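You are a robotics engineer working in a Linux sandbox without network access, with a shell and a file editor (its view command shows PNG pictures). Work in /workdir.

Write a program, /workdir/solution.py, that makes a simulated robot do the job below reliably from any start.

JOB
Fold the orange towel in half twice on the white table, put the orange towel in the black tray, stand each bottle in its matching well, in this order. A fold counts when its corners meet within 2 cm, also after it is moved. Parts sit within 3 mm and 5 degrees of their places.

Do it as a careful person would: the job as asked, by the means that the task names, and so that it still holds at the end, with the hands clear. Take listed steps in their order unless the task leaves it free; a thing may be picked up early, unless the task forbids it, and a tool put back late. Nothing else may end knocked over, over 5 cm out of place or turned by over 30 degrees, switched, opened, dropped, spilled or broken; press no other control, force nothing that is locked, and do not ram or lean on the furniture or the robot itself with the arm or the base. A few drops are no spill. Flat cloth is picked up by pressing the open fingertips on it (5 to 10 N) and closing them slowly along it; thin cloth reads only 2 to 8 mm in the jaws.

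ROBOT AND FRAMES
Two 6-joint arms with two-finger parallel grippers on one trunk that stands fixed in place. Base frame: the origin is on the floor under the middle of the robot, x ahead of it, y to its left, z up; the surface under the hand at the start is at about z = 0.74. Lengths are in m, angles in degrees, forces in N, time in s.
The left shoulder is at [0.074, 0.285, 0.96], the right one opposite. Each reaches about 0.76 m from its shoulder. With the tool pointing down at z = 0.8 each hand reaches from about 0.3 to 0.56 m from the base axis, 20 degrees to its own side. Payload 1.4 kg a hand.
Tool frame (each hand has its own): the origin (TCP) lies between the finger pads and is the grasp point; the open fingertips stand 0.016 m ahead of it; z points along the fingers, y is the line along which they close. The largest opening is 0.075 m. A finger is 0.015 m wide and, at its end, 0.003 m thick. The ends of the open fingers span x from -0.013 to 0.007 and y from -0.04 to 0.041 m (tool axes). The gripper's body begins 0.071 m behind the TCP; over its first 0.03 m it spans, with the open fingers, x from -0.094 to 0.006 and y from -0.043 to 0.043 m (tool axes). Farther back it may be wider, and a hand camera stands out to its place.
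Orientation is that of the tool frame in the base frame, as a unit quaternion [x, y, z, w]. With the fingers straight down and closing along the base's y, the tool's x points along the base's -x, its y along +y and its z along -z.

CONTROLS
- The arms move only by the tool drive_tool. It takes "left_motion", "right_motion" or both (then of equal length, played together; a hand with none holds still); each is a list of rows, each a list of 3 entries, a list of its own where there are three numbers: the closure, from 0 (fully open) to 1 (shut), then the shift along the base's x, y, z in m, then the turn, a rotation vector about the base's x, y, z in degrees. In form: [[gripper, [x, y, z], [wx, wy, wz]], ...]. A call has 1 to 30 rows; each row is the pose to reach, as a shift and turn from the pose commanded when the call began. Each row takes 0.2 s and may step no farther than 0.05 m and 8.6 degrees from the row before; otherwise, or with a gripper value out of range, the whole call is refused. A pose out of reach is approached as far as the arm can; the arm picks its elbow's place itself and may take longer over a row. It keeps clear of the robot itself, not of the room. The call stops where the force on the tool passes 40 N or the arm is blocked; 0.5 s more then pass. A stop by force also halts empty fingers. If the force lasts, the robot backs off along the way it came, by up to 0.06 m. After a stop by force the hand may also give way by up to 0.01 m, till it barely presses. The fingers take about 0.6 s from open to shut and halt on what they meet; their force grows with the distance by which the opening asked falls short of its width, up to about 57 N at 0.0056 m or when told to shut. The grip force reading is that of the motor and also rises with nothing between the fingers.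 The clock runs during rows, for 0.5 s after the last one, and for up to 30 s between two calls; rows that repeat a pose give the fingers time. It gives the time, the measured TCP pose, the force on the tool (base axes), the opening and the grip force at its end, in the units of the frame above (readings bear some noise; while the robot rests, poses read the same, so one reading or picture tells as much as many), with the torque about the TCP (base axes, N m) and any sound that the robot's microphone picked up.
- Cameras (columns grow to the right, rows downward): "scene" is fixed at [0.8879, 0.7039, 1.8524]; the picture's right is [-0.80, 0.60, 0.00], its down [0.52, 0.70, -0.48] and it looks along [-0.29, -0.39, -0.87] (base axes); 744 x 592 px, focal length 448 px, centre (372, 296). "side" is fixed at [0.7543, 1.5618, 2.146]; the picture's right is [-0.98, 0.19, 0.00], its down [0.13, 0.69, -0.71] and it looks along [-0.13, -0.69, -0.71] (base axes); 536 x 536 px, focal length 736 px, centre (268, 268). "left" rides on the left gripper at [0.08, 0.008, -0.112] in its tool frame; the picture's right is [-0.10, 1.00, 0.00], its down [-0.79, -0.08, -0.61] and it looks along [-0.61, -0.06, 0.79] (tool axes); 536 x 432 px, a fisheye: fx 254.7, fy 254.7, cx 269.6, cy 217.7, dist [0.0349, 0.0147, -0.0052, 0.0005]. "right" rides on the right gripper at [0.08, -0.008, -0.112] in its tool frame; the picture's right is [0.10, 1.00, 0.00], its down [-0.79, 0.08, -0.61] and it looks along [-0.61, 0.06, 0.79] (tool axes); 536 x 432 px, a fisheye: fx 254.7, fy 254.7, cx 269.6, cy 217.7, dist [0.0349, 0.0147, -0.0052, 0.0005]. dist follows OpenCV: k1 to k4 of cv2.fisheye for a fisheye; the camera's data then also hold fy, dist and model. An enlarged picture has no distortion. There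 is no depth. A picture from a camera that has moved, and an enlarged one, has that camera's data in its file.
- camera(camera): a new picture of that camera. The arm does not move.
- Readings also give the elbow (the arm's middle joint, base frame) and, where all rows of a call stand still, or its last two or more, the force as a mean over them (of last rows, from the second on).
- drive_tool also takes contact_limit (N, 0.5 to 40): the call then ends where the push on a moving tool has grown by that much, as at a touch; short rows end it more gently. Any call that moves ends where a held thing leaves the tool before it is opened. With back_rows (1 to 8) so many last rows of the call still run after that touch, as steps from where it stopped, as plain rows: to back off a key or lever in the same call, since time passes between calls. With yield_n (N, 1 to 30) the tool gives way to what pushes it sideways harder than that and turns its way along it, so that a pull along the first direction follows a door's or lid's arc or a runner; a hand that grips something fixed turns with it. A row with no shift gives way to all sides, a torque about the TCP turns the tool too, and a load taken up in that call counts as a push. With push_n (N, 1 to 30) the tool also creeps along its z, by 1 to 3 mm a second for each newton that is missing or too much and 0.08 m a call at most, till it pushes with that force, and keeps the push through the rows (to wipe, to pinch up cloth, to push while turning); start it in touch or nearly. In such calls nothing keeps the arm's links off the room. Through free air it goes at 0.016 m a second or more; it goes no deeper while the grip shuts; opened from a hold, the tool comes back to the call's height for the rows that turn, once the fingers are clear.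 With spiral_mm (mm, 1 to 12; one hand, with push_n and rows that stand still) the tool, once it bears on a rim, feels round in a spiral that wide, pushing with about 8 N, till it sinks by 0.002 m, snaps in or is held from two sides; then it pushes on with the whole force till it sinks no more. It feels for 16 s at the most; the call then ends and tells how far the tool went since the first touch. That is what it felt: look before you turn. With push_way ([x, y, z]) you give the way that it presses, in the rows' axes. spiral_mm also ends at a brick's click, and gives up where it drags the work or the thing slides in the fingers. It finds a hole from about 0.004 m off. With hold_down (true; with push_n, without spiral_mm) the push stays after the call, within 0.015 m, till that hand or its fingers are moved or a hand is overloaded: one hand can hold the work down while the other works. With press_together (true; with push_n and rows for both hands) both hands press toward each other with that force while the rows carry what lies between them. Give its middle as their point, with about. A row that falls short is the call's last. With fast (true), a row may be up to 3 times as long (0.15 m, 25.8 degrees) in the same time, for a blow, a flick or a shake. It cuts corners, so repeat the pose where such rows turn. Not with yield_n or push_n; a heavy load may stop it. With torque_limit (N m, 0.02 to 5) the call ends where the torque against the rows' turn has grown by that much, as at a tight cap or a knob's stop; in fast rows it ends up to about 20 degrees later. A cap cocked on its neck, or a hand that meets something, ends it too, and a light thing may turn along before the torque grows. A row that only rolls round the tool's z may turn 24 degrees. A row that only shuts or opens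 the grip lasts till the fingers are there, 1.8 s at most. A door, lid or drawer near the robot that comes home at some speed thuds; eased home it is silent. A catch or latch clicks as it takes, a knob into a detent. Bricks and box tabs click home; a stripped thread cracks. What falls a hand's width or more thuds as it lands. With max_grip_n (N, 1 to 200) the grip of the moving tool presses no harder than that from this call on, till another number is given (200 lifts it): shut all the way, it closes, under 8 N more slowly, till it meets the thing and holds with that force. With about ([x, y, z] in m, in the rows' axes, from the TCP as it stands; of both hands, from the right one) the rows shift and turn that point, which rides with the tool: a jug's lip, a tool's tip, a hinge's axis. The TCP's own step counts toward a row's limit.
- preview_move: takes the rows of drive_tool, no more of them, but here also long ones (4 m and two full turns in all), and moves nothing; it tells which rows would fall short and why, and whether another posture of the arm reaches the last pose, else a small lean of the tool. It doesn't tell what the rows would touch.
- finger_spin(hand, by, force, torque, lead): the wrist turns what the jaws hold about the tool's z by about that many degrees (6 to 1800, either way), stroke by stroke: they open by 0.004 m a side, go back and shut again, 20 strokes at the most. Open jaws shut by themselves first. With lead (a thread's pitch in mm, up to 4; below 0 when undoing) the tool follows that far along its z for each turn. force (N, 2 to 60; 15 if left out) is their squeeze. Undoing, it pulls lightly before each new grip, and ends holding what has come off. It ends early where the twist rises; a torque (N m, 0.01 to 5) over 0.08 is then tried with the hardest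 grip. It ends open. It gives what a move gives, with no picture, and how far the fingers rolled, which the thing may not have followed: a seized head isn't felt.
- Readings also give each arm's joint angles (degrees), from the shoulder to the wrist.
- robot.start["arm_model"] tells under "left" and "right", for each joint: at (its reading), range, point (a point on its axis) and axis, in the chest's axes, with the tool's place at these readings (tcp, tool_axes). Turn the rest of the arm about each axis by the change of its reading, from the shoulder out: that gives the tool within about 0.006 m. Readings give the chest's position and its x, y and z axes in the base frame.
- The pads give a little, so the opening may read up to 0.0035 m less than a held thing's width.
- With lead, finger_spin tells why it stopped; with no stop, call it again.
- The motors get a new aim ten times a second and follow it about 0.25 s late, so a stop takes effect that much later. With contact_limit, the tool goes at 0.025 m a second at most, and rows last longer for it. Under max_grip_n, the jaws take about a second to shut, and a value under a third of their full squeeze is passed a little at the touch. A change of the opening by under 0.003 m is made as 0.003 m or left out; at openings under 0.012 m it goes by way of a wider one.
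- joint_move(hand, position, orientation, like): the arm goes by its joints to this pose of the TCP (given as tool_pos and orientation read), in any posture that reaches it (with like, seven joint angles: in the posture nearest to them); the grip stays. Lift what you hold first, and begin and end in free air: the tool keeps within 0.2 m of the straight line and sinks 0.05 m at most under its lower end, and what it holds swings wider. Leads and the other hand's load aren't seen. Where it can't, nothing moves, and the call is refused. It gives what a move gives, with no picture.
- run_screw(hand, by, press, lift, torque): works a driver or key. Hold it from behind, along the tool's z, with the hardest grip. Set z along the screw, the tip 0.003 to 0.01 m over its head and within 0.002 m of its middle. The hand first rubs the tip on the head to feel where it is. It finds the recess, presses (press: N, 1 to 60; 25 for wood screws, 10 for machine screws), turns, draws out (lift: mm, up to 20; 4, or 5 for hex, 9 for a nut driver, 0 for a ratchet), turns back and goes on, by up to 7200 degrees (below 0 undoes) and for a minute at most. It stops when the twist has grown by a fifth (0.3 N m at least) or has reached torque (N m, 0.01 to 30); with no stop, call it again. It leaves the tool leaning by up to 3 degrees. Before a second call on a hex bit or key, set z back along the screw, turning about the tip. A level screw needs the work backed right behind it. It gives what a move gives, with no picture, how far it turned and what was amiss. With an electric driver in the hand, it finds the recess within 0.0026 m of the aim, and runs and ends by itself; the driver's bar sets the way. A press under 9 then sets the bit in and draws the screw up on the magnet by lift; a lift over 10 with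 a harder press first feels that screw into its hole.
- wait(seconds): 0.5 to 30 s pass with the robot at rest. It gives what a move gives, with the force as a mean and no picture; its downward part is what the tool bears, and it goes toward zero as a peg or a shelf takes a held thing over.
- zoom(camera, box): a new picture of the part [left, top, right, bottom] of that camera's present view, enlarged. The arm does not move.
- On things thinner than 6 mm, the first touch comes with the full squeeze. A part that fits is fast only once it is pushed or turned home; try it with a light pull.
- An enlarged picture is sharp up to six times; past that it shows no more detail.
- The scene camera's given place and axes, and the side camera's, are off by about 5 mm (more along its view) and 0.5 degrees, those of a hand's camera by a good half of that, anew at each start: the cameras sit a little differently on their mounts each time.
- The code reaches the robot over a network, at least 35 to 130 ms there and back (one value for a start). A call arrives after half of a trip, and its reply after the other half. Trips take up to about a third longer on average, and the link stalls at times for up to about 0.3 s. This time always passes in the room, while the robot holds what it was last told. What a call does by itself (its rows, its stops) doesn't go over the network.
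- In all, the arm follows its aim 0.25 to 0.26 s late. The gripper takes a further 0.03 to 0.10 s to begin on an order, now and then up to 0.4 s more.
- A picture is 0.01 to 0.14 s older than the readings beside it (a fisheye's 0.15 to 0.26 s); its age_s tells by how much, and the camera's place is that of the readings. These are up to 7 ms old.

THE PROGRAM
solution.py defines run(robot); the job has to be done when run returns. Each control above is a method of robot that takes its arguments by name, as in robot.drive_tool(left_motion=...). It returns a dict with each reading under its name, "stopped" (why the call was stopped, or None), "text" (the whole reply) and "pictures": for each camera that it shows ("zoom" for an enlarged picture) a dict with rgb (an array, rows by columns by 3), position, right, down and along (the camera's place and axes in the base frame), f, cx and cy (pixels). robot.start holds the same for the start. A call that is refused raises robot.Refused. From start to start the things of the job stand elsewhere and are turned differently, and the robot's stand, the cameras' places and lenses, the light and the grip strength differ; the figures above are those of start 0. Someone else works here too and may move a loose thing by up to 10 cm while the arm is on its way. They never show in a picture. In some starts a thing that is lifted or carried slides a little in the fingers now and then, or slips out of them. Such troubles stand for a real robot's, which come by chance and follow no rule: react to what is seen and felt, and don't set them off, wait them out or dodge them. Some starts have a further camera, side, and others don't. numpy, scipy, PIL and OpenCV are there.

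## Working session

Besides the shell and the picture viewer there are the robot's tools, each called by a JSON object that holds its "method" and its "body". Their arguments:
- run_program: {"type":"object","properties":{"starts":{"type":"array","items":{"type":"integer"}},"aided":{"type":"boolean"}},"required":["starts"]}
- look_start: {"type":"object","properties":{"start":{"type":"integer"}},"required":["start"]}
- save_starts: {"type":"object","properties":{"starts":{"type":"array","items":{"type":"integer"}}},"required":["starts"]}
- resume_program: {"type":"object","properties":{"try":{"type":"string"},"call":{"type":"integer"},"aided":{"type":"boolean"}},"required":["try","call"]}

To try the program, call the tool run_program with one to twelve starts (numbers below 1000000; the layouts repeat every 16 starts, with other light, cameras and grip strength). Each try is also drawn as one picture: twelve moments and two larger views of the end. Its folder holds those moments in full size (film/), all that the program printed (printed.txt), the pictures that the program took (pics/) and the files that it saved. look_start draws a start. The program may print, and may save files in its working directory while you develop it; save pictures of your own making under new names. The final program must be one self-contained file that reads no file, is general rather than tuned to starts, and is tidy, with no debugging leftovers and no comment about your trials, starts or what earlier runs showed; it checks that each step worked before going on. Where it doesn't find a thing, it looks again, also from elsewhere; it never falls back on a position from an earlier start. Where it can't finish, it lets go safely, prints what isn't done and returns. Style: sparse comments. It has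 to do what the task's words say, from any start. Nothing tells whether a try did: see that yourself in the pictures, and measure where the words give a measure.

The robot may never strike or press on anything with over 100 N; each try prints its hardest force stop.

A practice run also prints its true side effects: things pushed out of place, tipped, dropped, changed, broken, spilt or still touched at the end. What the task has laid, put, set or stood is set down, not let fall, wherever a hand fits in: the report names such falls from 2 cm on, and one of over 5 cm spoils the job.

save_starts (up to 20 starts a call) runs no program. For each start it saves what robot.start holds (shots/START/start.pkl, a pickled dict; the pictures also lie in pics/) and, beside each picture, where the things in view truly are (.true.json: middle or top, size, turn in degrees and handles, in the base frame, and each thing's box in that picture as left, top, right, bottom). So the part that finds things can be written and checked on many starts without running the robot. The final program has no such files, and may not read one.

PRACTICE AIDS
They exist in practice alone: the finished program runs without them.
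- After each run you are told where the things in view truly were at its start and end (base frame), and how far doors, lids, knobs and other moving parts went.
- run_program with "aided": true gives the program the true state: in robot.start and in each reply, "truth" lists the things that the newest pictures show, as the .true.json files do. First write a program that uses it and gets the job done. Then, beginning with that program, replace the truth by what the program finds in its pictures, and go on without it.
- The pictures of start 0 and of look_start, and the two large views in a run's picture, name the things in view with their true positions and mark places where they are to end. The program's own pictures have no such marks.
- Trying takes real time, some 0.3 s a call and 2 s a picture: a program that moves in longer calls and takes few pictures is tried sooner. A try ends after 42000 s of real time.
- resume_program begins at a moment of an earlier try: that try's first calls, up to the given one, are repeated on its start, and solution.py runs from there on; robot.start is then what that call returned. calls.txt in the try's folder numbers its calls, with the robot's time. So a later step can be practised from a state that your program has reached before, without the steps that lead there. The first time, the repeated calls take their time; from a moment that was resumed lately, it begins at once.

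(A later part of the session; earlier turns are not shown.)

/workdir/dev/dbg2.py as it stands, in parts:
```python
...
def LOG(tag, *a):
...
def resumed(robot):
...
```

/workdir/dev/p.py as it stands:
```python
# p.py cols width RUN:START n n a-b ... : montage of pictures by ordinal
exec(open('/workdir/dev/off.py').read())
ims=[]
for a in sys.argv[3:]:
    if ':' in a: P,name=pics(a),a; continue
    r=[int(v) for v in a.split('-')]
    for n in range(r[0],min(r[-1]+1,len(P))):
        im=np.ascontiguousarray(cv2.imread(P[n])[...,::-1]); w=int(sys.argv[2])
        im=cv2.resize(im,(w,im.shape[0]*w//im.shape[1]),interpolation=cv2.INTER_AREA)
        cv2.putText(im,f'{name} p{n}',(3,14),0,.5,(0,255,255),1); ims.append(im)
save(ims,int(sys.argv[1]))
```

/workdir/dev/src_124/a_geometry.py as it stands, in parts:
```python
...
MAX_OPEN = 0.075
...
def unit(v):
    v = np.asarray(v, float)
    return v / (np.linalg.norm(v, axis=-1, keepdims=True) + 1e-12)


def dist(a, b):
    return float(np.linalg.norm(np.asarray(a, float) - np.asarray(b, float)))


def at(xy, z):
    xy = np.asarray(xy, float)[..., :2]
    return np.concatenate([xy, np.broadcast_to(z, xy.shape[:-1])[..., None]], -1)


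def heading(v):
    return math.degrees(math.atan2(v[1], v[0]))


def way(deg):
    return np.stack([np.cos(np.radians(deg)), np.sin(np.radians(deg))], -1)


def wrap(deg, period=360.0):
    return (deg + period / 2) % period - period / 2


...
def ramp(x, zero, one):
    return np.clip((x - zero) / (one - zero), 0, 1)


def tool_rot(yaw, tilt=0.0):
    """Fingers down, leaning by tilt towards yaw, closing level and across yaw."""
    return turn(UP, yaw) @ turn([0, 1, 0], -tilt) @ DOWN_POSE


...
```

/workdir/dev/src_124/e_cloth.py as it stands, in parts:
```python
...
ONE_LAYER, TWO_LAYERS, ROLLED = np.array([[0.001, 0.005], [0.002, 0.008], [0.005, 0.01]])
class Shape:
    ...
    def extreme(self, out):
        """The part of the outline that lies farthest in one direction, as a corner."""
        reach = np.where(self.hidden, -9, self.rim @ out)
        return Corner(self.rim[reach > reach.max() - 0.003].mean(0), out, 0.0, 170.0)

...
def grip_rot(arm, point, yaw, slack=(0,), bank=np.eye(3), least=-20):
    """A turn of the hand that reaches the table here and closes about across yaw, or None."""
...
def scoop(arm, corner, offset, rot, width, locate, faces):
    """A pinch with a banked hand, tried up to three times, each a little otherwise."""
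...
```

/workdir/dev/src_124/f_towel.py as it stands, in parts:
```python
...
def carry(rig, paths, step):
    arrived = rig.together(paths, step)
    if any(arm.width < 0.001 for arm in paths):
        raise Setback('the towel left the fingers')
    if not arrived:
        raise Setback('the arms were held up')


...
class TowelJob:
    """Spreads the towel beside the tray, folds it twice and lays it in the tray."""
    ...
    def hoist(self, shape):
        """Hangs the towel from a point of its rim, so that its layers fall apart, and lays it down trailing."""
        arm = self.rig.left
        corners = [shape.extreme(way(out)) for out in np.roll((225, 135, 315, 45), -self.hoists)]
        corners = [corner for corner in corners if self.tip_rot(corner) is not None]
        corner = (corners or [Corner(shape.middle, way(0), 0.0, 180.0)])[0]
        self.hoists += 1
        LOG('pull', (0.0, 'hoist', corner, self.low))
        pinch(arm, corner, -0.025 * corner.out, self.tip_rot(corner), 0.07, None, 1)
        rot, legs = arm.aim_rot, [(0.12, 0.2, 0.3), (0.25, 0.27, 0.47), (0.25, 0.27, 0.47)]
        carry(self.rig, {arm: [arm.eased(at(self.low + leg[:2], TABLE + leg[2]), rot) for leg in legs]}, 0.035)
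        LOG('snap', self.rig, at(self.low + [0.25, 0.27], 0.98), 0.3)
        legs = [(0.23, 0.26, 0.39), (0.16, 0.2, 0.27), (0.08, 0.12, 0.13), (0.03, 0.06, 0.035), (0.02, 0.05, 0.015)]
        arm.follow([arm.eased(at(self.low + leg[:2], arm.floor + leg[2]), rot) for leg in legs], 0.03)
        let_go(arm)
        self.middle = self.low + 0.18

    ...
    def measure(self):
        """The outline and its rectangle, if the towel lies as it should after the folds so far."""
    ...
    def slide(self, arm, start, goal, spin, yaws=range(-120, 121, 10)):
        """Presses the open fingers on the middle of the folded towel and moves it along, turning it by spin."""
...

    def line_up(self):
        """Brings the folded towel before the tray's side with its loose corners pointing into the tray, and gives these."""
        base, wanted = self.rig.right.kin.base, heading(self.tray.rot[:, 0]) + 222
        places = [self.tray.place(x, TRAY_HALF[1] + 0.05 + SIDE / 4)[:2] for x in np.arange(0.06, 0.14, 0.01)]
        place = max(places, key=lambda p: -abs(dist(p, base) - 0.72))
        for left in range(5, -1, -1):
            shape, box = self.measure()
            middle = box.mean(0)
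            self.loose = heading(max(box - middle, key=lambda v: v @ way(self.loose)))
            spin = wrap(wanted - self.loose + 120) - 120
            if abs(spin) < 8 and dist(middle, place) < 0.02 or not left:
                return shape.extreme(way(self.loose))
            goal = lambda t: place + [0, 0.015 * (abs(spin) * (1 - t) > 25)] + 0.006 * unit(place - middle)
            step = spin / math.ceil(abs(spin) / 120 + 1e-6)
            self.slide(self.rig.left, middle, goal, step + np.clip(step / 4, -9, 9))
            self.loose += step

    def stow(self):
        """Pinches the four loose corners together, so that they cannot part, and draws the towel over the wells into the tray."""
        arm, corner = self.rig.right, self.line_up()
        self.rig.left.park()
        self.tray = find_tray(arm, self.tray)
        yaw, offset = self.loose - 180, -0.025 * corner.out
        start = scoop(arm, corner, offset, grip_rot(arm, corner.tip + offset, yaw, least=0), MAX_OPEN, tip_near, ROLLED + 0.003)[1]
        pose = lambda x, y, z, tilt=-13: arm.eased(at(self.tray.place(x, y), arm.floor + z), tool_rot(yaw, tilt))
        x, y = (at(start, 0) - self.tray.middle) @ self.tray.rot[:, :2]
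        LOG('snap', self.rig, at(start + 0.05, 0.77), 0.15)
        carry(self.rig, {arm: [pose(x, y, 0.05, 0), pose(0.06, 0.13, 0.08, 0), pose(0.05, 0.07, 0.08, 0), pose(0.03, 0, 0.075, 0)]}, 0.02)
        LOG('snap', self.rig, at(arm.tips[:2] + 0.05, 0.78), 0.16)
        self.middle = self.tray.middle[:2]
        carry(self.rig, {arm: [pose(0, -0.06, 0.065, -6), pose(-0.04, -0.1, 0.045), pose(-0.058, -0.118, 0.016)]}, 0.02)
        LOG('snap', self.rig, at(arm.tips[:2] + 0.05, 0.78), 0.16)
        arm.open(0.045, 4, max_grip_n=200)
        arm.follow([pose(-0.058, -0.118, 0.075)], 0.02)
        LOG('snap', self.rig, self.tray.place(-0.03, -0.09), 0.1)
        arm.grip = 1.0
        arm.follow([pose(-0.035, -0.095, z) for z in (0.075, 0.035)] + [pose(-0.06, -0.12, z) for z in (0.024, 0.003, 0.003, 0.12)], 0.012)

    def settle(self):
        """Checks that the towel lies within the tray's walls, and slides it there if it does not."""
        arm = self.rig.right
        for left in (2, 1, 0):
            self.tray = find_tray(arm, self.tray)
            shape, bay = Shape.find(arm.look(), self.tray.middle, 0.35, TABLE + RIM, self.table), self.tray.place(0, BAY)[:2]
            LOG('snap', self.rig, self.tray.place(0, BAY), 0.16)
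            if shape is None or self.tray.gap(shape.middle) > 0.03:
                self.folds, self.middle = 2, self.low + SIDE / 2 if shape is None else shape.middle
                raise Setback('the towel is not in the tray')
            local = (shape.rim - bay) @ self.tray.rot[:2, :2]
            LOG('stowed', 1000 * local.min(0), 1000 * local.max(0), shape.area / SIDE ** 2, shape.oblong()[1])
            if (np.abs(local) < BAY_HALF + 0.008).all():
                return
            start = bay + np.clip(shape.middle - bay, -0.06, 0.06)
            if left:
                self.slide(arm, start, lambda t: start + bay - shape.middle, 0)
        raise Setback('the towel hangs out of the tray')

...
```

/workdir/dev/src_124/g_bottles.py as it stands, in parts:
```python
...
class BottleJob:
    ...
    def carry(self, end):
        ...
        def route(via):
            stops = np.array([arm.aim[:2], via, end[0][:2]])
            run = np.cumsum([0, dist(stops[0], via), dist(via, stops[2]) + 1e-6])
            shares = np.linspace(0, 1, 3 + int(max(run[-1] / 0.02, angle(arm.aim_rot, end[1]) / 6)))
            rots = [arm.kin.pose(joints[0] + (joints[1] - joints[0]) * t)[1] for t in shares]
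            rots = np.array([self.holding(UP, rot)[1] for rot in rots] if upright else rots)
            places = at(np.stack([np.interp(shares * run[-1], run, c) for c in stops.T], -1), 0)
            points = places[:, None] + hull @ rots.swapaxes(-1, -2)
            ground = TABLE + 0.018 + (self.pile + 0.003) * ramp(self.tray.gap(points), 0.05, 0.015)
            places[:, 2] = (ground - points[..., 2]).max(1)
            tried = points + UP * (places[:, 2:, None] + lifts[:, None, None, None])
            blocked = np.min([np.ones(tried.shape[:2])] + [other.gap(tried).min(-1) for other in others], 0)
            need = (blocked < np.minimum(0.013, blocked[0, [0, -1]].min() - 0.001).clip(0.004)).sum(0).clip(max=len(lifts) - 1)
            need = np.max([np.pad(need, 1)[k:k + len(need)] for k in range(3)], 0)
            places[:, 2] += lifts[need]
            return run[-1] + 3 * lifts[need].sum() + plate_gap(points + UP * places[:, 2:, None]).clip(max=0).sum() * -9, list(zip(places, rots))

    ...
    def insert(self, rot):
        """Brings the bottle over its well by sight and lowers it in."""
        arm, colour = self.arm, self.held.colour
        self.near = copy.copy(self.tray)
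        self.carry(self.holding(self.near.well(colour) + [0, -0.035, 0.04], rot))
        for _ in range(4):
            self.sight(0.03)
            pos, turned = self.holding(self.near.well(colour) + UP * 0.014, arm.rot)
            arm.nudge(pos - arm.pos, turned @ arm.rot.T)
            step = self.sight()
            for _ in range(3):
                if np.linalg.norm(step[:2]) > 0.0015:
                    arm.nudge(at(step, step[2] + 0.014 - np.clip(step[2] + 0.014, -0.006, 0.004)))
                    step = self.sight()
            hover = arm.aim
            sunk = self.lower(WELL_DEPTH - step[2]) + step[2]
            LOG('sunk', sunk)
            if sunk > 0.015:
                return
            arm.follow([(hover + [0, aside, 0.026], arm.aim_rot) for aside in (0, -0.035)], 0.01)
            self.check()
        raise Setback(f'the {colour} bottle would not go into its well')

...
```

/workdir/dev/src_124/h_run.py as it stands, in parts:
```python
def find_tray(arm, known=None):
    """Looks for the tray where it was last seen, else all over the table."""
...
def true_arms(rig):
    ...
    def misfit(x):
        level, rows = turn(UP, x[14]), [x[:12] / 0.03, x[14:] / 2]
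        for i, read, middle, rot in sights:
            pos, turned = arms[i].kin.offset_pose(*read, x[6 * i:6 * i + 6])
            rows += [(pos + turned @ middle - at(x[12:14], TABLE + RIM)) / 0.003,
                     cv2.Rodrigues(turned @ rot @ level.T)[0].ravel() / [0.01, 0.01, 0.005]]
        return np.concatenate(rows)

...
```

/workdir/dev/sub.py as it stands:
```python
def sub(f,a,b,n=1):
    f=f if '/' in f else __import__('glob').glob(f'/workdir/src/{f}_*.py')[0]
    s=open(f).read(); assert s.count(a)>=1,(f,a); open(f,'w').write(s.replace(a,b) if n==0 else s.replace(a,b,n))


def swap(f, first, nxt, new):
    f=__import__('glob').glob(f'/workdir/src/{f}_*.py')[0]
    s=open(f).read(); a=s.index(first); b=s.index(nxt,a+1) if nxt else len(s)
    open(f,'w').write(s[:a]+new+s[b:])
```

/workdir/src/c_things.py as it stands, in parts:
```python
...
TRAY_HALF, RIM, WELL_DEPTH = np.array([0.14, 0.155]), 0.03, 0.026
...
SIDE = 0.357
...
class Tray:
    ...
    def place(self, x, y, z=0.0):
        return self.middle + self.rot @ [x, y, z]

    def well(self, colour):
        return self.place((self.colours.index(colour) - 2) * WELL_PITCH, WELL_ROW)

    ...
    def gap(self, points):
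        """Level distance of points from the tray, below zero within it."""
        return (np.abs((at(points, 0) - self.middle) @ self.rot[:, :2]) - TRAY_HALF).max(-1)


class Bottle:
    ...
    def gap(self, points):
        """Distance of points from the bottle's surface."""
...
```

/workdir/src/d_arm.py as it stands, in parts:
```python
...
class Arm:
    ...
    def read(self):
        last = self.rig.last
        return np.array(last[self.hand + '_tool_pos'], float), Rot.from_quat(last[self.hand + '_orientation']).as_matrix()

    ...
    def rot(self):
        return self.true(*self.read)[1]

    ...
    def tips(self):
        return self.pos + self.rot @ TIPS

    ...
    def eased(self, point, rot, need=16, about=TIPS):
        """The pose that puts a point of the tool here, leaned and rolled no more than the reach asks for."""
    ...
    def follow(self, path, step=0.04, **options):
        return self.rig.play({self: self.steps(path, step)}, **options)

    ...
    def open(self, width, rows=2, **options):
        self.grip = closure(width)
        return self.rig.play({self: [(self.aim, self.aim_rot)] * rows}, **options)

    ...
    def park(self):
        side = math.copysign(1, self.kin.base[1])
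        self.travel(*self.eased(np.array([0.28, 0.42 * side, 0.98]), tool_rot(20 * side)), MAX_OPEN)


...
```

View /tmp/m.png

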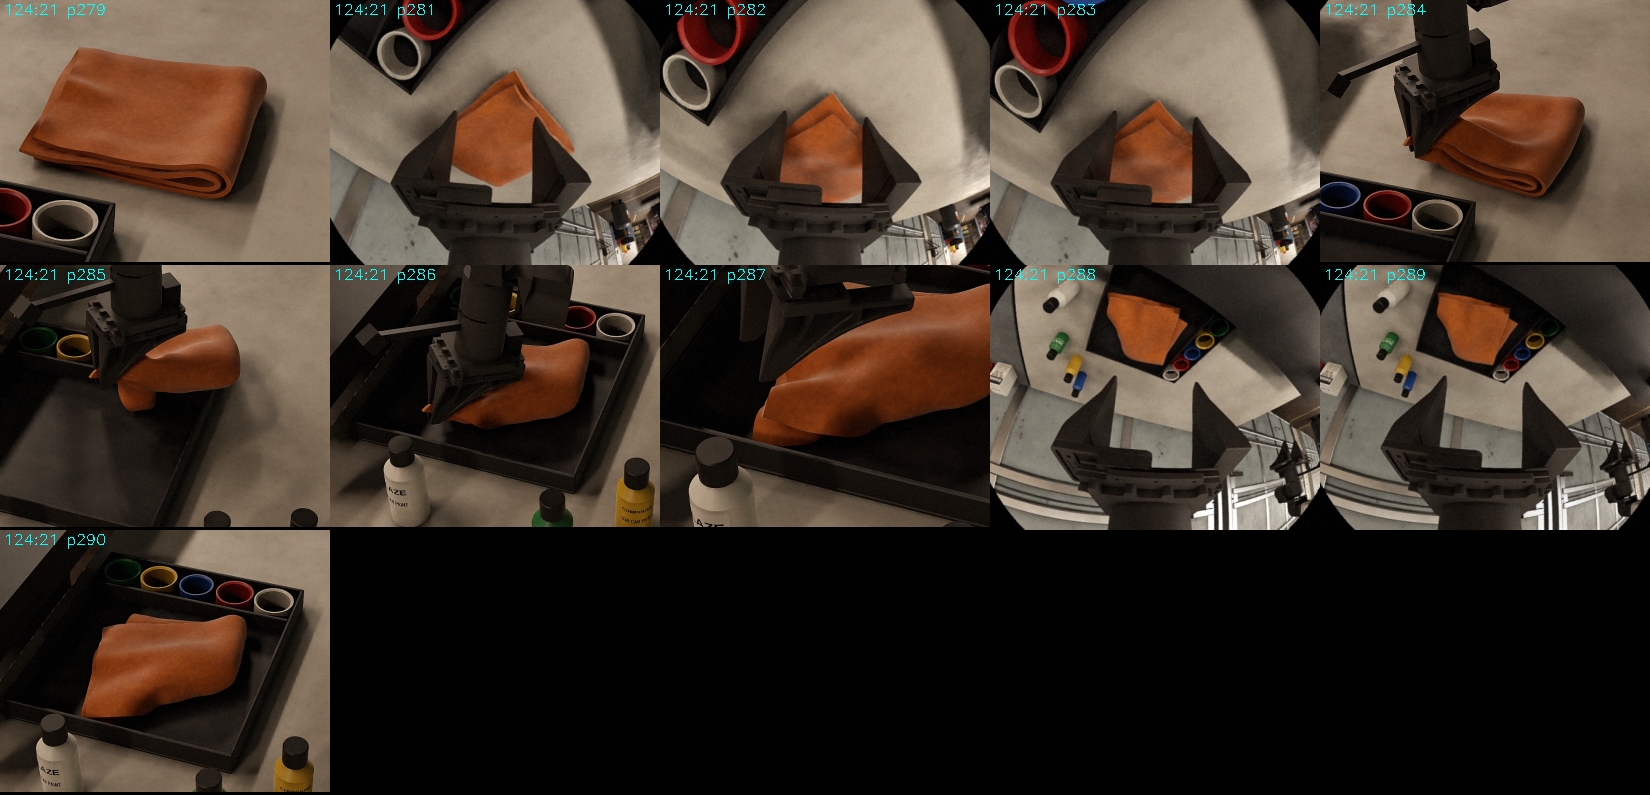

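```bash
cd /workdir && python3 - <<'E'
exec(open('dev/sub.py').read())
swap('f','    def line_up(self):','    def settle(self):','''    def line_up(self, place):
        """Brings the folded towel to a place with its loose corners pointing into the tray, and gives these.

        It is turned close by, where the hand stands upright and both fingers bear on it.
        """
        wanted, pivot = heading(self.tray.rot[:, 0]) + 222, np.array([max(self.brink + 0.14, 0.37), self.low[1] + 0.115])
        for left in range(6, -1, -1):
            shape, box = self.measure()
            middle = box.mean(0)
            self.loose = heading(max(box - middle, key=lambda v: v @ way(self.loose)))
            spin = wrap(wanted - self.loose + 120) - 120
            LOG('loose', self.loose, spin)
            if abs(spin) < 8 and dist(middle, place) < 0.02 or not left:
                return shape.extreme(way(self.loose))
            goal = pivot if abs(spin) > 25 else place + 0.006 * unit(place - middle)
            step = spin / math.ceil(abs(spin) / 100 + 1e-6)
            self.slide(self.rig.left, middle, lambda t: goal, step + np.clip(step / 4, -9, 9))
            self.loose += 0.9 * step

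    def stow(self):
        """Pinches the four loose corners together, so that they cannot part, and draws the towel over the wells into the tray."""
        arm, reach = (self.rig.left, 0.45) if self.tray.middle[1] > -0.1 else (self.rig.right, 0.55)
        side = TRAY_HALF[1] + 0.05
        x = min(np.arange(0.06, 0.145, 0.01), key=lambda x: abs(dist(self.tray.place(x - 0.07, side)[:2], arm.kin.base) - reach))
        corner = self.line_up(self.tray.place(x, side + SIDE / 4)[:2])
        if arm is self.rig.right:
            self.rig.left.park()
        self.tray = find_tray(arm, self.tray)
        yaw, offset = self.loose - 180, -0.032 * corner.out
        start = scoop(arm, corner, offset, grip_rot(arm, corner.tip + offset, yaw, least=0), MAX_OPEN, tip_near, ROLLED + 0.003)[1]
        pose = lambda x, y, z, tilt=-13: arm.eased(at(self.tray.place(x, y), arm.floor + z), tool_rot(yaw, tilt))
        x, y = (at(start, 0) - self.tray.middle) @ self.tray.rot[:, :2]
        LOG('snap', self.rig, at(start + 0.05, 0.77), 0.15)
        carry(self.rig, {arm: [pose(x, y, 0.05, 0), pose(0.06, 0.13, 0.08, 0), pose(0.05, 0.07, 0.08, 0), pose(0.03, 0, 0.075, 0)]}, 0.02)
        LOG('snap', self.rig, at(arm.tips[:2] + 0.05, 0.78), 0.16)
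        self.middle = self.tray.middle[:2]
        carry(self.rig, {arm: [pose(0, -0.06, 0.065, -6), pose(-0.04, -0.1, 0.045), pose(-0.058, -0.113, 0.016)]}, 0.02)
        LOG('snap', self.rig, at(arm.tips[:2] + 0.05, 0.78), 0.16)
        arm.open(0.045, 4, max_grip_n=200)
        arm.follow([pose(-0.058, -0.113, 0.075)], 0.02)
        LOG('snap', self.rig, self.tray.place(-0.03, -0.09), 0.1)
        arm.grip = 1.0
        arm.follow([pose(-0.035, -0.09, z) for z in (0.075, 0.035)] + [pose(-0.062, -0.117, z) for z in (0.024, 0.003, 0.003, 0.12)], 0.012)
        self.rig.left.park()

''')
sub('h',"x[14:] / 2]","x[14:]]")
sub('g',"(self.pile + 0.003) * ramp(self.tray.gap(points), 0.05, 0.015)","(self.pile + 0.015) * ramp(self.tray.gap(points), 0.06, 0.02)")
sub('g',"self.near.well(colour) + [0, -0.035, 0.04]","self.near.well(colour) + [0, -0.035, 0.052]")
E
cat dev/s_fa.py dev/s_tb.py dev/mk.sh; grep -n "stage stow" runs/124_start*/log.txt runs/110_start*/log.txt | sed 's/runs.//; s/.log.txt:[0-9]*//; s/stage stow//' | tr '\n' ' '
```

```text
def stage(robot):
    rig, tray = resumed(robot)
    job = TowelJob(rig, tray)
    job.middle = tray.place(-0.015, TRAY_HALF[1] + 0.06 + SIDE / 4)[:2]
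    job.folds = 2
    job.stow()


def stage(robot):
    rig = Rig(robot)
    job = TowelJob(rig, true_arms(rig))
    try:
        for job.folds, step in enumerate((job.fold_across, job.fold_along, job.stow, job.settle)):
            LOG('stage', step.__name__)
            step()
    except Setback as setback:
        LOG('setback', setback)
        job.lay_off()
    LOG('stage', 'bottles')
    LOG('left', BottleJob(rig, job.tray, job.table).stand_all())
    LOG('snap', rig, job.tray.middle, 0.2)
#!/bin/bash
# mk.sh [stage] : dev build (with dev/s_STAGE.py as entry) ; mk.sh final : the program without logging
cd /workdir
if [ "$1" = final ]; then
  cat src/[a-h]_*.py | grep -v '^ *LOG(' > solution.py
else
  cat src/[a-h]_*.py dev/dbg2.py > solution.py
  [ -n "$1" ] && cat dev/s_$1.py >> solution.py
fi
python3 -m py_compile solution.py && rm -rf __pycache__ && wc -l solution.py
124_start16:[216 p54]  124_start17:[212 p53]  124_start19:[380 p82]  124_start20:[444 p93]  124_start21:[1406 p267]  124_start22:[366 p79]  124_start24:[316 p72]  124_start25:[299 p69]  124_start28:[462 p95]  124_start29:[288 p66]  124_start30:[220 p55]  124_start31:[226 p56]  110_start1:[548 p110]  110_start10:[306 p70]  110_start11:[238 p58]  110_start12:[245 p59]  110_start14:[227 p56]  110_start15:[235 p57]  110_start2:[406 p87]  110_start3:[247 p59]  110_start4:[388 p84]  110_start7:[229 p57]  110_start9:[333 p75]  
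```

```bash
cd /workdir && cat > dev/s_fb.py <<'E'


def stage(robot):
    rig, tray = resumed(robot)
    job = TowelJob(rig, tray)
    job.middle = np.array([max(job.brink + 0.15, 0.41) - SIDE / 4, job.low[1] + 0.08])
    job.folds = 2
    LOG('stage', 'stow')
    job.stow()
    job.settle()
E
bash dev/mk.sh fb; cat > dev/st.sh <<'E'
#!/bin/bash
# st.sh RUNS: the stow's log
for r in "$@"; do for d in /workdir/runs/${r}_start*; do echo "== $(basename $d)"; awk '/stage stow/,/stage bottles/' $d/log.txt | grep -v "shape\|hover\|raw\|oblong\|press\|stage\|mount" | sed -E 's/^\[[0-9]+ (p[0-9]+)\]/\1/; s/\.[0-9]{4}( |\)|$)/\1/g; s/ +/ /g' | cut -c1-110 | paste -sd'|' ; done; done
E
chmod +x dev/st.sh
```

```text
2126 solution.py
```

{"method": "resume_program", "body": {"try": "124_start30", "call": 220, "aided": true}}

```text
start 30: the program ran to its end; ended at 465 s after 97 calls; force stops 0; side effects: none; picture: runs/125_start30/film.png
truly, at the start (base frame, m): orange towel middle [0.505, 0.301, 0.761], its own corners [[0.462, 0.36, 0.743], [0.394, 0.252, 0.743], [0.676, 0.253, 0.745], [0.519, 0.42, 0.744]], 30% lying open; white table top [0.65, 0.115, 0.74], turned -90.0 degrees; black tray top [0.47, -0.108, 0.744], turned -90.0 degrees; glaze bottle middle [0.437, -0.388, 0.795], turned -154.0 degrees; polish bottle middle [0.514, -0.387, 0.795], turned -126.0 degrees; sealant bottle middle [0.534, -0.306, 0.79], turned -42.0 degrees; compound bottle middle [0.339, -0.334, 0.79], turned 60.0 degrees; wax bottle middle [0.788, -0.207, 0.785], turned 98.0 degrees; black tray middle [0.47, -0.075, 0.755], turned -90.0 degrees; timing belt middle [0.53, -0.735, 0.751], turned 0.0 degrees
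truly, at the end (base frame, m): orange towel middle [0.45, -0.112, 0.766], its own corners [[0.379, -0.219, 0.751], [0.388, -0.216, 0.747], [0.466, 0.046, 0.764], [0.391, -0.223, 0.756]], 22% lying open; white table top [0.65, 0.115, 0.74], turned -90.0 degrees; black tray top [0.471, -0.108, 0.744], turned -90.0 degrees; glaze bottle middle [0.437, -0.388, 0.795], turned -154.0 degrees; polish bottle middle [0.514, -0.387, 0.795], turned -126.0 degrees; sealant bottle middle [0.534, -0.306, 0.79], turned -42.0 degrees; compound bottle middle [0.339, -0.334, 0.79], turned 60.0 degrees; wax bottle middle [0.788, -0.207, 0.785], turned 98.0 degrees; black tray middle [0.471, -0.075, 0.755], turned -90.0 degrees
```

{"method": "resume_program", "body": {"try": "124_start17", "call": 212, "aided": true}}

```text
start 17: the program ran to its end; ended at 436 s after 82 calls; force stops 0; side effects: none; picture: runs/126_start17/film.png
truly, at the start (base frame, m): orange towel middle [0.506, 0.284, 0.761], its own corners [[0.497, 0.341, 0.743], [0.38, 0.297, 0.743], [0.609, 0.182, 0.745], [0.541, 0.387, 0.744]], 31% lying open; white table top [0.6, 0.065, 0.74], turned -90.0 degrees; black tray top [0.42, -0.158, 0.744], turned -90.0 degrees; glaze bottle middle [0.331, -0.355, 0.795], turned 174.0 degrees; polish bottle middle [0.449, -0.423, 0.795], turned 26.0 degrees; sealant bottle middle [0.375, -0.418, 0.79], turned -113.0 degrees; compound bottle middle [0.449, -0.331, 0.79], turned 153.0 degrees; wax bottle middle [0.698, -0.322, 0.785], turned 121.0 degrees; black tray middle [0.42, -0.125, 0.755], turned -90.0 degrees
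truly, at the end (base frame, m): orange towel middle [0.413, -0.177, 0.763], its own corners [[0.335, -0.27, 0.766], [0.328, -0.274, 0.76], [0.344, -0.273, 0.75], [0.35, -0.258, 0.747]], 21% lying open; white table top [0.6, 0.065, 0.74], turned -90.0 degrees; black tray top [0.419, -0.159, 0.744], turned -90.0 degrees; glaze bottle middle [0.331, -0.355, 0.795], turned 174.0 degrees; polish bottle middle [0.449, -0.423, 0.795], turned 26.0 degrees; sealant bottle middle [0.375, -0.418, 0.79], turned -113.0 degrees; compound bottle middle [0.449, -0.331, 0.79], turned 153.0 degrees; wax bottle middle [0.698, -0.322, 0.785], turned 121.0 degrees; black tray middle [0.419, -0.126, 0.755], turned -90.0 degrees
```

```bash
cd /workdir; dev/st.sh 125 126; python3 dev/p.py 6 270 125:30 12-29
```

```text
== 125_start30
p3 snap ALL 10 (489 306 745) ((2 2 6) (3 3 12) (-7 6 20))|p3 loose 61 -198|p6 snap ALL 11 (556 168 745) ((1 -3 6) (1 -5 12) (7 4 20))|p6 loose -44 -92|p9 snap ALL 10 (384 175 745) ((-4 -1 6) (-6 -1 12) (3 -6 20))|p9 loose -139 3|p12 snap ALL 11 (452 138 745) ((-3 0 6) (-6 -1 12) (4 -6 20))|p12 loose -134 -2|p15 touch left floor 0 miss [-4.4 -4. ] False (-2 1 5)|p16 touch left floor 0 miss [-1 0.2306] False (-0 -0 2)|p16 shut left [10. -5.6 0. ] (-1 -0 3)|p16 held left 0|p17 snap ALL 20 (437 144 748) ((4 -7 28) (9 -14 42) (17 -11 47))|p18 snap (469 -88 835) (8 4 7) (418 114 748) (52 -195 71)|p19 snap (390 -195 772) (0 -3 17) (482 88 770) (-82 -281 24)|p20 snap (406 -218 762) (11 0 8) (414 -210 753) (69 299 17)|p23 snap (409 -220 756) (12 -2 4) (418 -213 751) (65 302 19)|p23 stowed [ -79.9 -118.4] [107.1 196.7] 0 0|p26 snap (386 -219 751) (12 -5 6) (395 -216 747) (74 271 12)|p26 stowed [ -95.7 -121.2] [ 92.5 165.3] 0 0|p29 snap (379 -219 751) (12 -4 5) (388 -216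 747) (78 262 17)|p29 stowed [-102.1 -121. ] [ 90.3 152.7] 0 0|p29 crash Traceback (most recent call last):| File "solution.py", line 2098, in run| ~~~~~~~~~~~~~~~~~~~~~~~~~~~~^^^^^^^^^^^^^^| job.settle()| ~~~~~~~~~~^^| File "solution.py", line 1440, in settle| raise Setback('the towel hangs out of the tray')|<run_path>.Setback: the towel hangs out of the tray|
== 126_start17
p3 snap ALL 18 (421 225 743) ((11 -2 2) (18 1 12) (6 -8 26))|p3 loose 52 -189|p6 snap ALL 18 (502 122 743) ((-3 -12 2) (-1 -18 11) (-9 -6 25))|p6 loose -46 -90|p9 snap ALL 19 (336 120 743) ((-12 5 1) (-19 4 11) (-7 12 24))|p9 loose -147 9|p12 snap ALL 19 (445 78 743) ((-12 3 1) (-19 0 11) (-7 10 25))|p12 loose -137 -0|p15 touch right floor 0 miss [-10. -9.8] False (0 0 4)|p16 touch right floor 0 miss [6.3 4.3] False (0 0 1)|p17 touch right floor 0 miss [-2.4 -0.7] False (-0 0 2)|p17 shut right [4.8 5.1 1.3] (-2 -1 2)|p17 held right 0|p18 snap ALL 9 (439 80 764) ((-6 0 10) (-9 -1 22) (-6 7 26))|p19 snap ALL 12 (440 -135 816) ((-1 1 20) (1 3 32) (3 12 33))|p20 snap ALL 17 (362 -244 767) ((1 3 22) (7 16 32) (4 8 33))|p21 snap ALL 23 (367 -246 750) ((-8 -10 10) (-21 -10 22) (-13 -2 35))|p24 snap ALL 27 (350 -258 747) ((-6 -15 3) (-22 -16 13) (-15 -12 19))|p24 stowed [-104.4 -120.6] [96.9 66. ] 0 0|p24 end 435
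```

View /tmp/m.png

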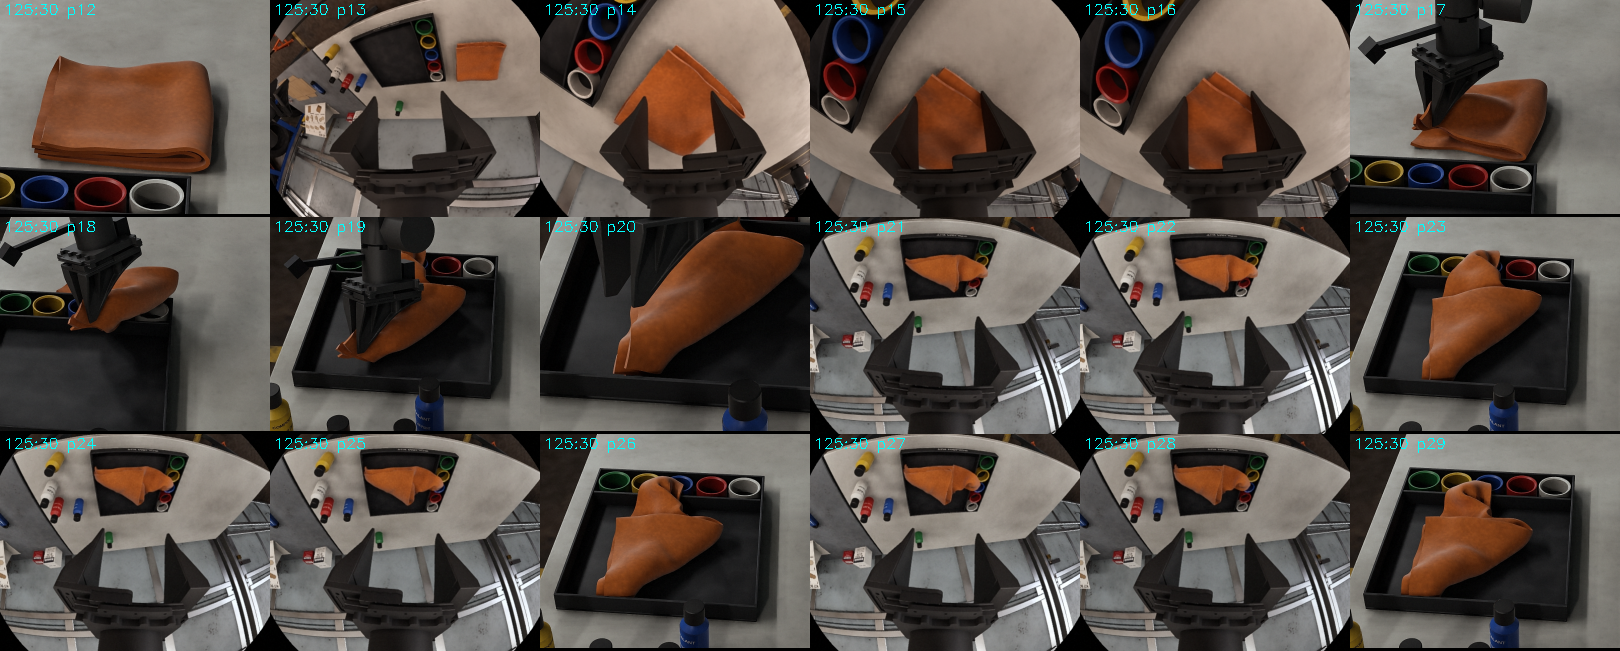

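```bash
cd /workdir && python3 - <<'E'
exec(open('dev/sub.py').read())
sub('f',"-0.032 * corner.out","-0.025 * corner.out")
sub('f',"pose(-0.058, -0.113, 0.016)","pose(-0.058, -0.118, 0.016)")
sub('f',"pose(-0.058, -0.113, 0.075)","pose(-0.058, -0.118, 0.075)")
sub('f',"[pose(-0.035, -0.09, z) for z in (0.075, 0.035)] + [pose(-0.062, -0.117, z)","[pose(-0.035, -0.095, z) for z in (0.075, 0.035)] + [pose(-0.06, -0.12, z)")
E
sed -i 's/s\/\\.\[0-9\]{4}( |\\)|$)\/\\1\/g; //' dev/st.sh; bash dev/mk.sh fb
```

```text
2126 solution.py
```

{"method": "resume_program", "body": {"try": "124_start30", "call": 220, "aided": true}}

```text
start 30: the program ran to its end; ended at 428 s after 78 calls; force stops 0; side effects: none; picture: runs/127_start30/film.png
truly, at the start (base frame, m): orange towel middle [0.505, 0.301, 0.761], its own corners [[0.462, 0.36, 0.743], [0.394, 0.252, 0.743], [0.676, 0.253, 0.745], [0.519, 0.42, 0.744]], 30% lying open; white table top [0.65, 0.115, 0.74], turned -90.0 degrees; black tray top [0.47, -0.108, 0.744], turned -90.0 degrees; glaze bottle middle [0.437, -0.388, 0.795], turned -154.0 degrees; polish bottle middle [0.514, -0.387, 0.795], turned -126.0 degrees; sealant bottle middle [0.534, -0.306, 0.79], turned -42.0 degrees; compound bottle middle [0.339, -0.334, 0.79], turned 60.0 degrees; wax bottle middle [0.788, -0.207, 0.785], turned 98.0 degrees; black tray middle [0.47, -0.075, 0.755], turned -90.0 degrees; timing belt middle [0.53, -0.735, 0.751], turned 0.0 degrees
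truly, at the end (base frame, m): orange towel middle [0.484, -0.124, 0.762], its own corners [[0.403, -0.218, 0.756], [0.41, -0.211, 0.748], [0.433, -0.221, 0.747], [0.411, -0.223, 0.765]], 21% lying open; white table top [0.65, 0.115, 0.74], turned -90.0 degrees; black tray top [0.471, -0.108, 0.744], turned -90.0 degrees; glaze bottle middle [0.437, -0.388, 0.795], turned -154.0 degrees; polish bottle middle [0.514, -0.387, 0.795], turned -126.0 degrees; sealant bottle middle [0.534, -0.306, 0.79], turned -42.0 degrees; compound bottle middle [0.339, -0.334, 0.79], turned 60.0 degrees; wax bottle middle [0.788, -0.207, 0.785], turned 98.0 degrees; black tray middle [0.471, -0.075, 0.755], turned -90.0 degrees
```

{"method": "resume_program", "body": {"try": "124_start17", "call": 212, "aided": true}}

```text
start 17: the program ran to its end; ended at 431 s after 77 calls; force stops 0; side effects: none; picture: runs/128_start17/film.png
truly, at the start (base frame, m): orange towel middle [0.506, 0.284, 0.761], its own corners [[0.497, 0.341, 0.743], [0.38, 0.297, 0.743], [0.609, 0.182, 0.745], [0.541, 0.387, 0.744]], 31% lying open; white table top [0.6, 0.065, 0.74], turned -90.0 degrees; black tray top [0.42, -0.158, 0.744], turned -90.0 degrees; glaze bottle middle [0.331, -0.355, 0.795], turned 174.0 degrees; polish bottle middle [0.449, -0.423, 0.795], turned 26.0 degrees; sealant bottle middle [0.375, -0.418, 0.79], turned -113.0 degrees; compound bottle middle [0.449, -0.331, 0.79], turned 153.0 degrees; wax bottle middle [0.698, -0.322, 0.785], turned 121.0 degrees; black tray middle [0.42, -0.125, 0.755], turned -90.0 degrees
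truly, at the end (base frame, m): orange towel middle [0.431, -0.162, 0.756], its own corners [[0.358, -0.255, 0.767], [0.341, -0.256, 0.757], [0.35, -0.253, 0.752], [0.37, -0.257, 0.747]], 27% lying open; white table top [0.6, 0.065, 0.74], turned -90.0 degrees; black tray top [0.42, -0.158, 0.744], turned -90.0 degrees; glaze bottle middle [0.331, -0.355, 0.795], turned 174.0 degrees; polish bottle middle [0.449, -0.423, 0.795], turned 26.0 degrees; sealant bottle middle [0.375, -0.418, 0.79], turned -113.0 degrees; compound bottle middle [0.449, -0.331, 0.79], turned 153.0 degrees; wax bottle middle [0.698, -0.322, 0.785], turned 121.0 degrees; black tray middle [0.42, -0.125, 0.755], turned -90.0 degrees
```

```bash
cd /workdir; dev/st.sh 127 128; python3 dev/p.py 6 270 127:30 14-24 128:17 17-23
```

```text
== 127_start30
p3 snap ALL 10 (489 306 745) ((2 2 6) (3 3 12) (-7 6 20))|p3 loose 61 -198|p6 snap ALL 10 (555 169 745) ((1 -3 6) (2 -5 12) (7 4 19))|p6 loose -40 -96|p9 snap ALL 11 (378 177 745) ((-3 0 6) (-6 0 12) (3 -6 20))|p9 loose -142 5|p12 snap ALL 11 (452 140 745) ((-4 0 6) (-6 -1 12) (4 -6 20))|p12 loose -137 0|p15 touch left floor 0 miss [-4.8 -4.4] False (-1 0 4)|p16 touch left floor 0 miss [-1 -0.2532] False (-0 -0 1)|p16 shut left [ 7.4 -4.7 -1.5] (0 0 3)|p16 held left 0|p17 snap ALL 15 (447 134 777) ((-1 7 0) (9 -4 13) (-3 -3 18))|p18 snap ALL 12 (484 -84 824) ((-3 8 0) (3 0 17) (-9 1 18))|p19 snap ALL 12 (403 -191 777) ((2 -7 2) (7 -3 19) (-4 1 22))|p20 snap ALL 34 (427 -216 748) ((-27 21 12) (-32 11 21) (-21 7 23))|p23 snap ALL 30 (433 -221 747) ((-23 10 1) (-30 3 9) (-22 -2 18))|p23 stowed [ -82.5 -120.7] [116.8 67.4] 0 0|p23 end 427
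== 128_start17
p3 snap ALL 18 (421 225 743) ((11 -2 2) (18 1 12) (6 -8 26))|p3 loose 51 -189|p6 snap ALL 18 (503 123 743) ((-3 -12 2) (-1 -18 11) (-9 -6 25))|p6 loose -46 -91|p9 snap ALL 19 (336 120 743) ((-12 6 1) (-19 4 11) (-7 13 24))|p9 loose -147 9|p12 snap ALL 19 (445 77 743) ((-12 3 1) (-19 0 11) (-8 10 24))|p12 loose -136 -0|p15 touch right floor 0 miss [-5.9 -5.6] False (0 0 4)|p16 touch right floor 0 miss [1.9 0.4] False (0 -0 2)|p16 shut right [-0.3 1.7 1.8] (-2 -2 3)|p16 held right 0|p17 snap ALL 13 (435 87 759) ((-4 -7 10) (-9 -9 19) (2 -2 40))|p18 snap ALL 19 (442 -122 820) ((-1 -4 11) (-4 -4 21) (11 7 37))|p19 snap ALL 22 (361 -241 764) ((0 -3 12) (-1 -1 23) (16 12 34))|p20 snap ALL 26 (371 -255 747) ((-19 4 8) (-26 2 19) (-6 9 35))|p23 snap ALL 29 (370 -257 747) ((-20 4 5) (-29 1 10) (-12 2 20))|p23 stowed [ -95.5 -103.5] [101.7 96.1] 0 0|p23 end 430
```

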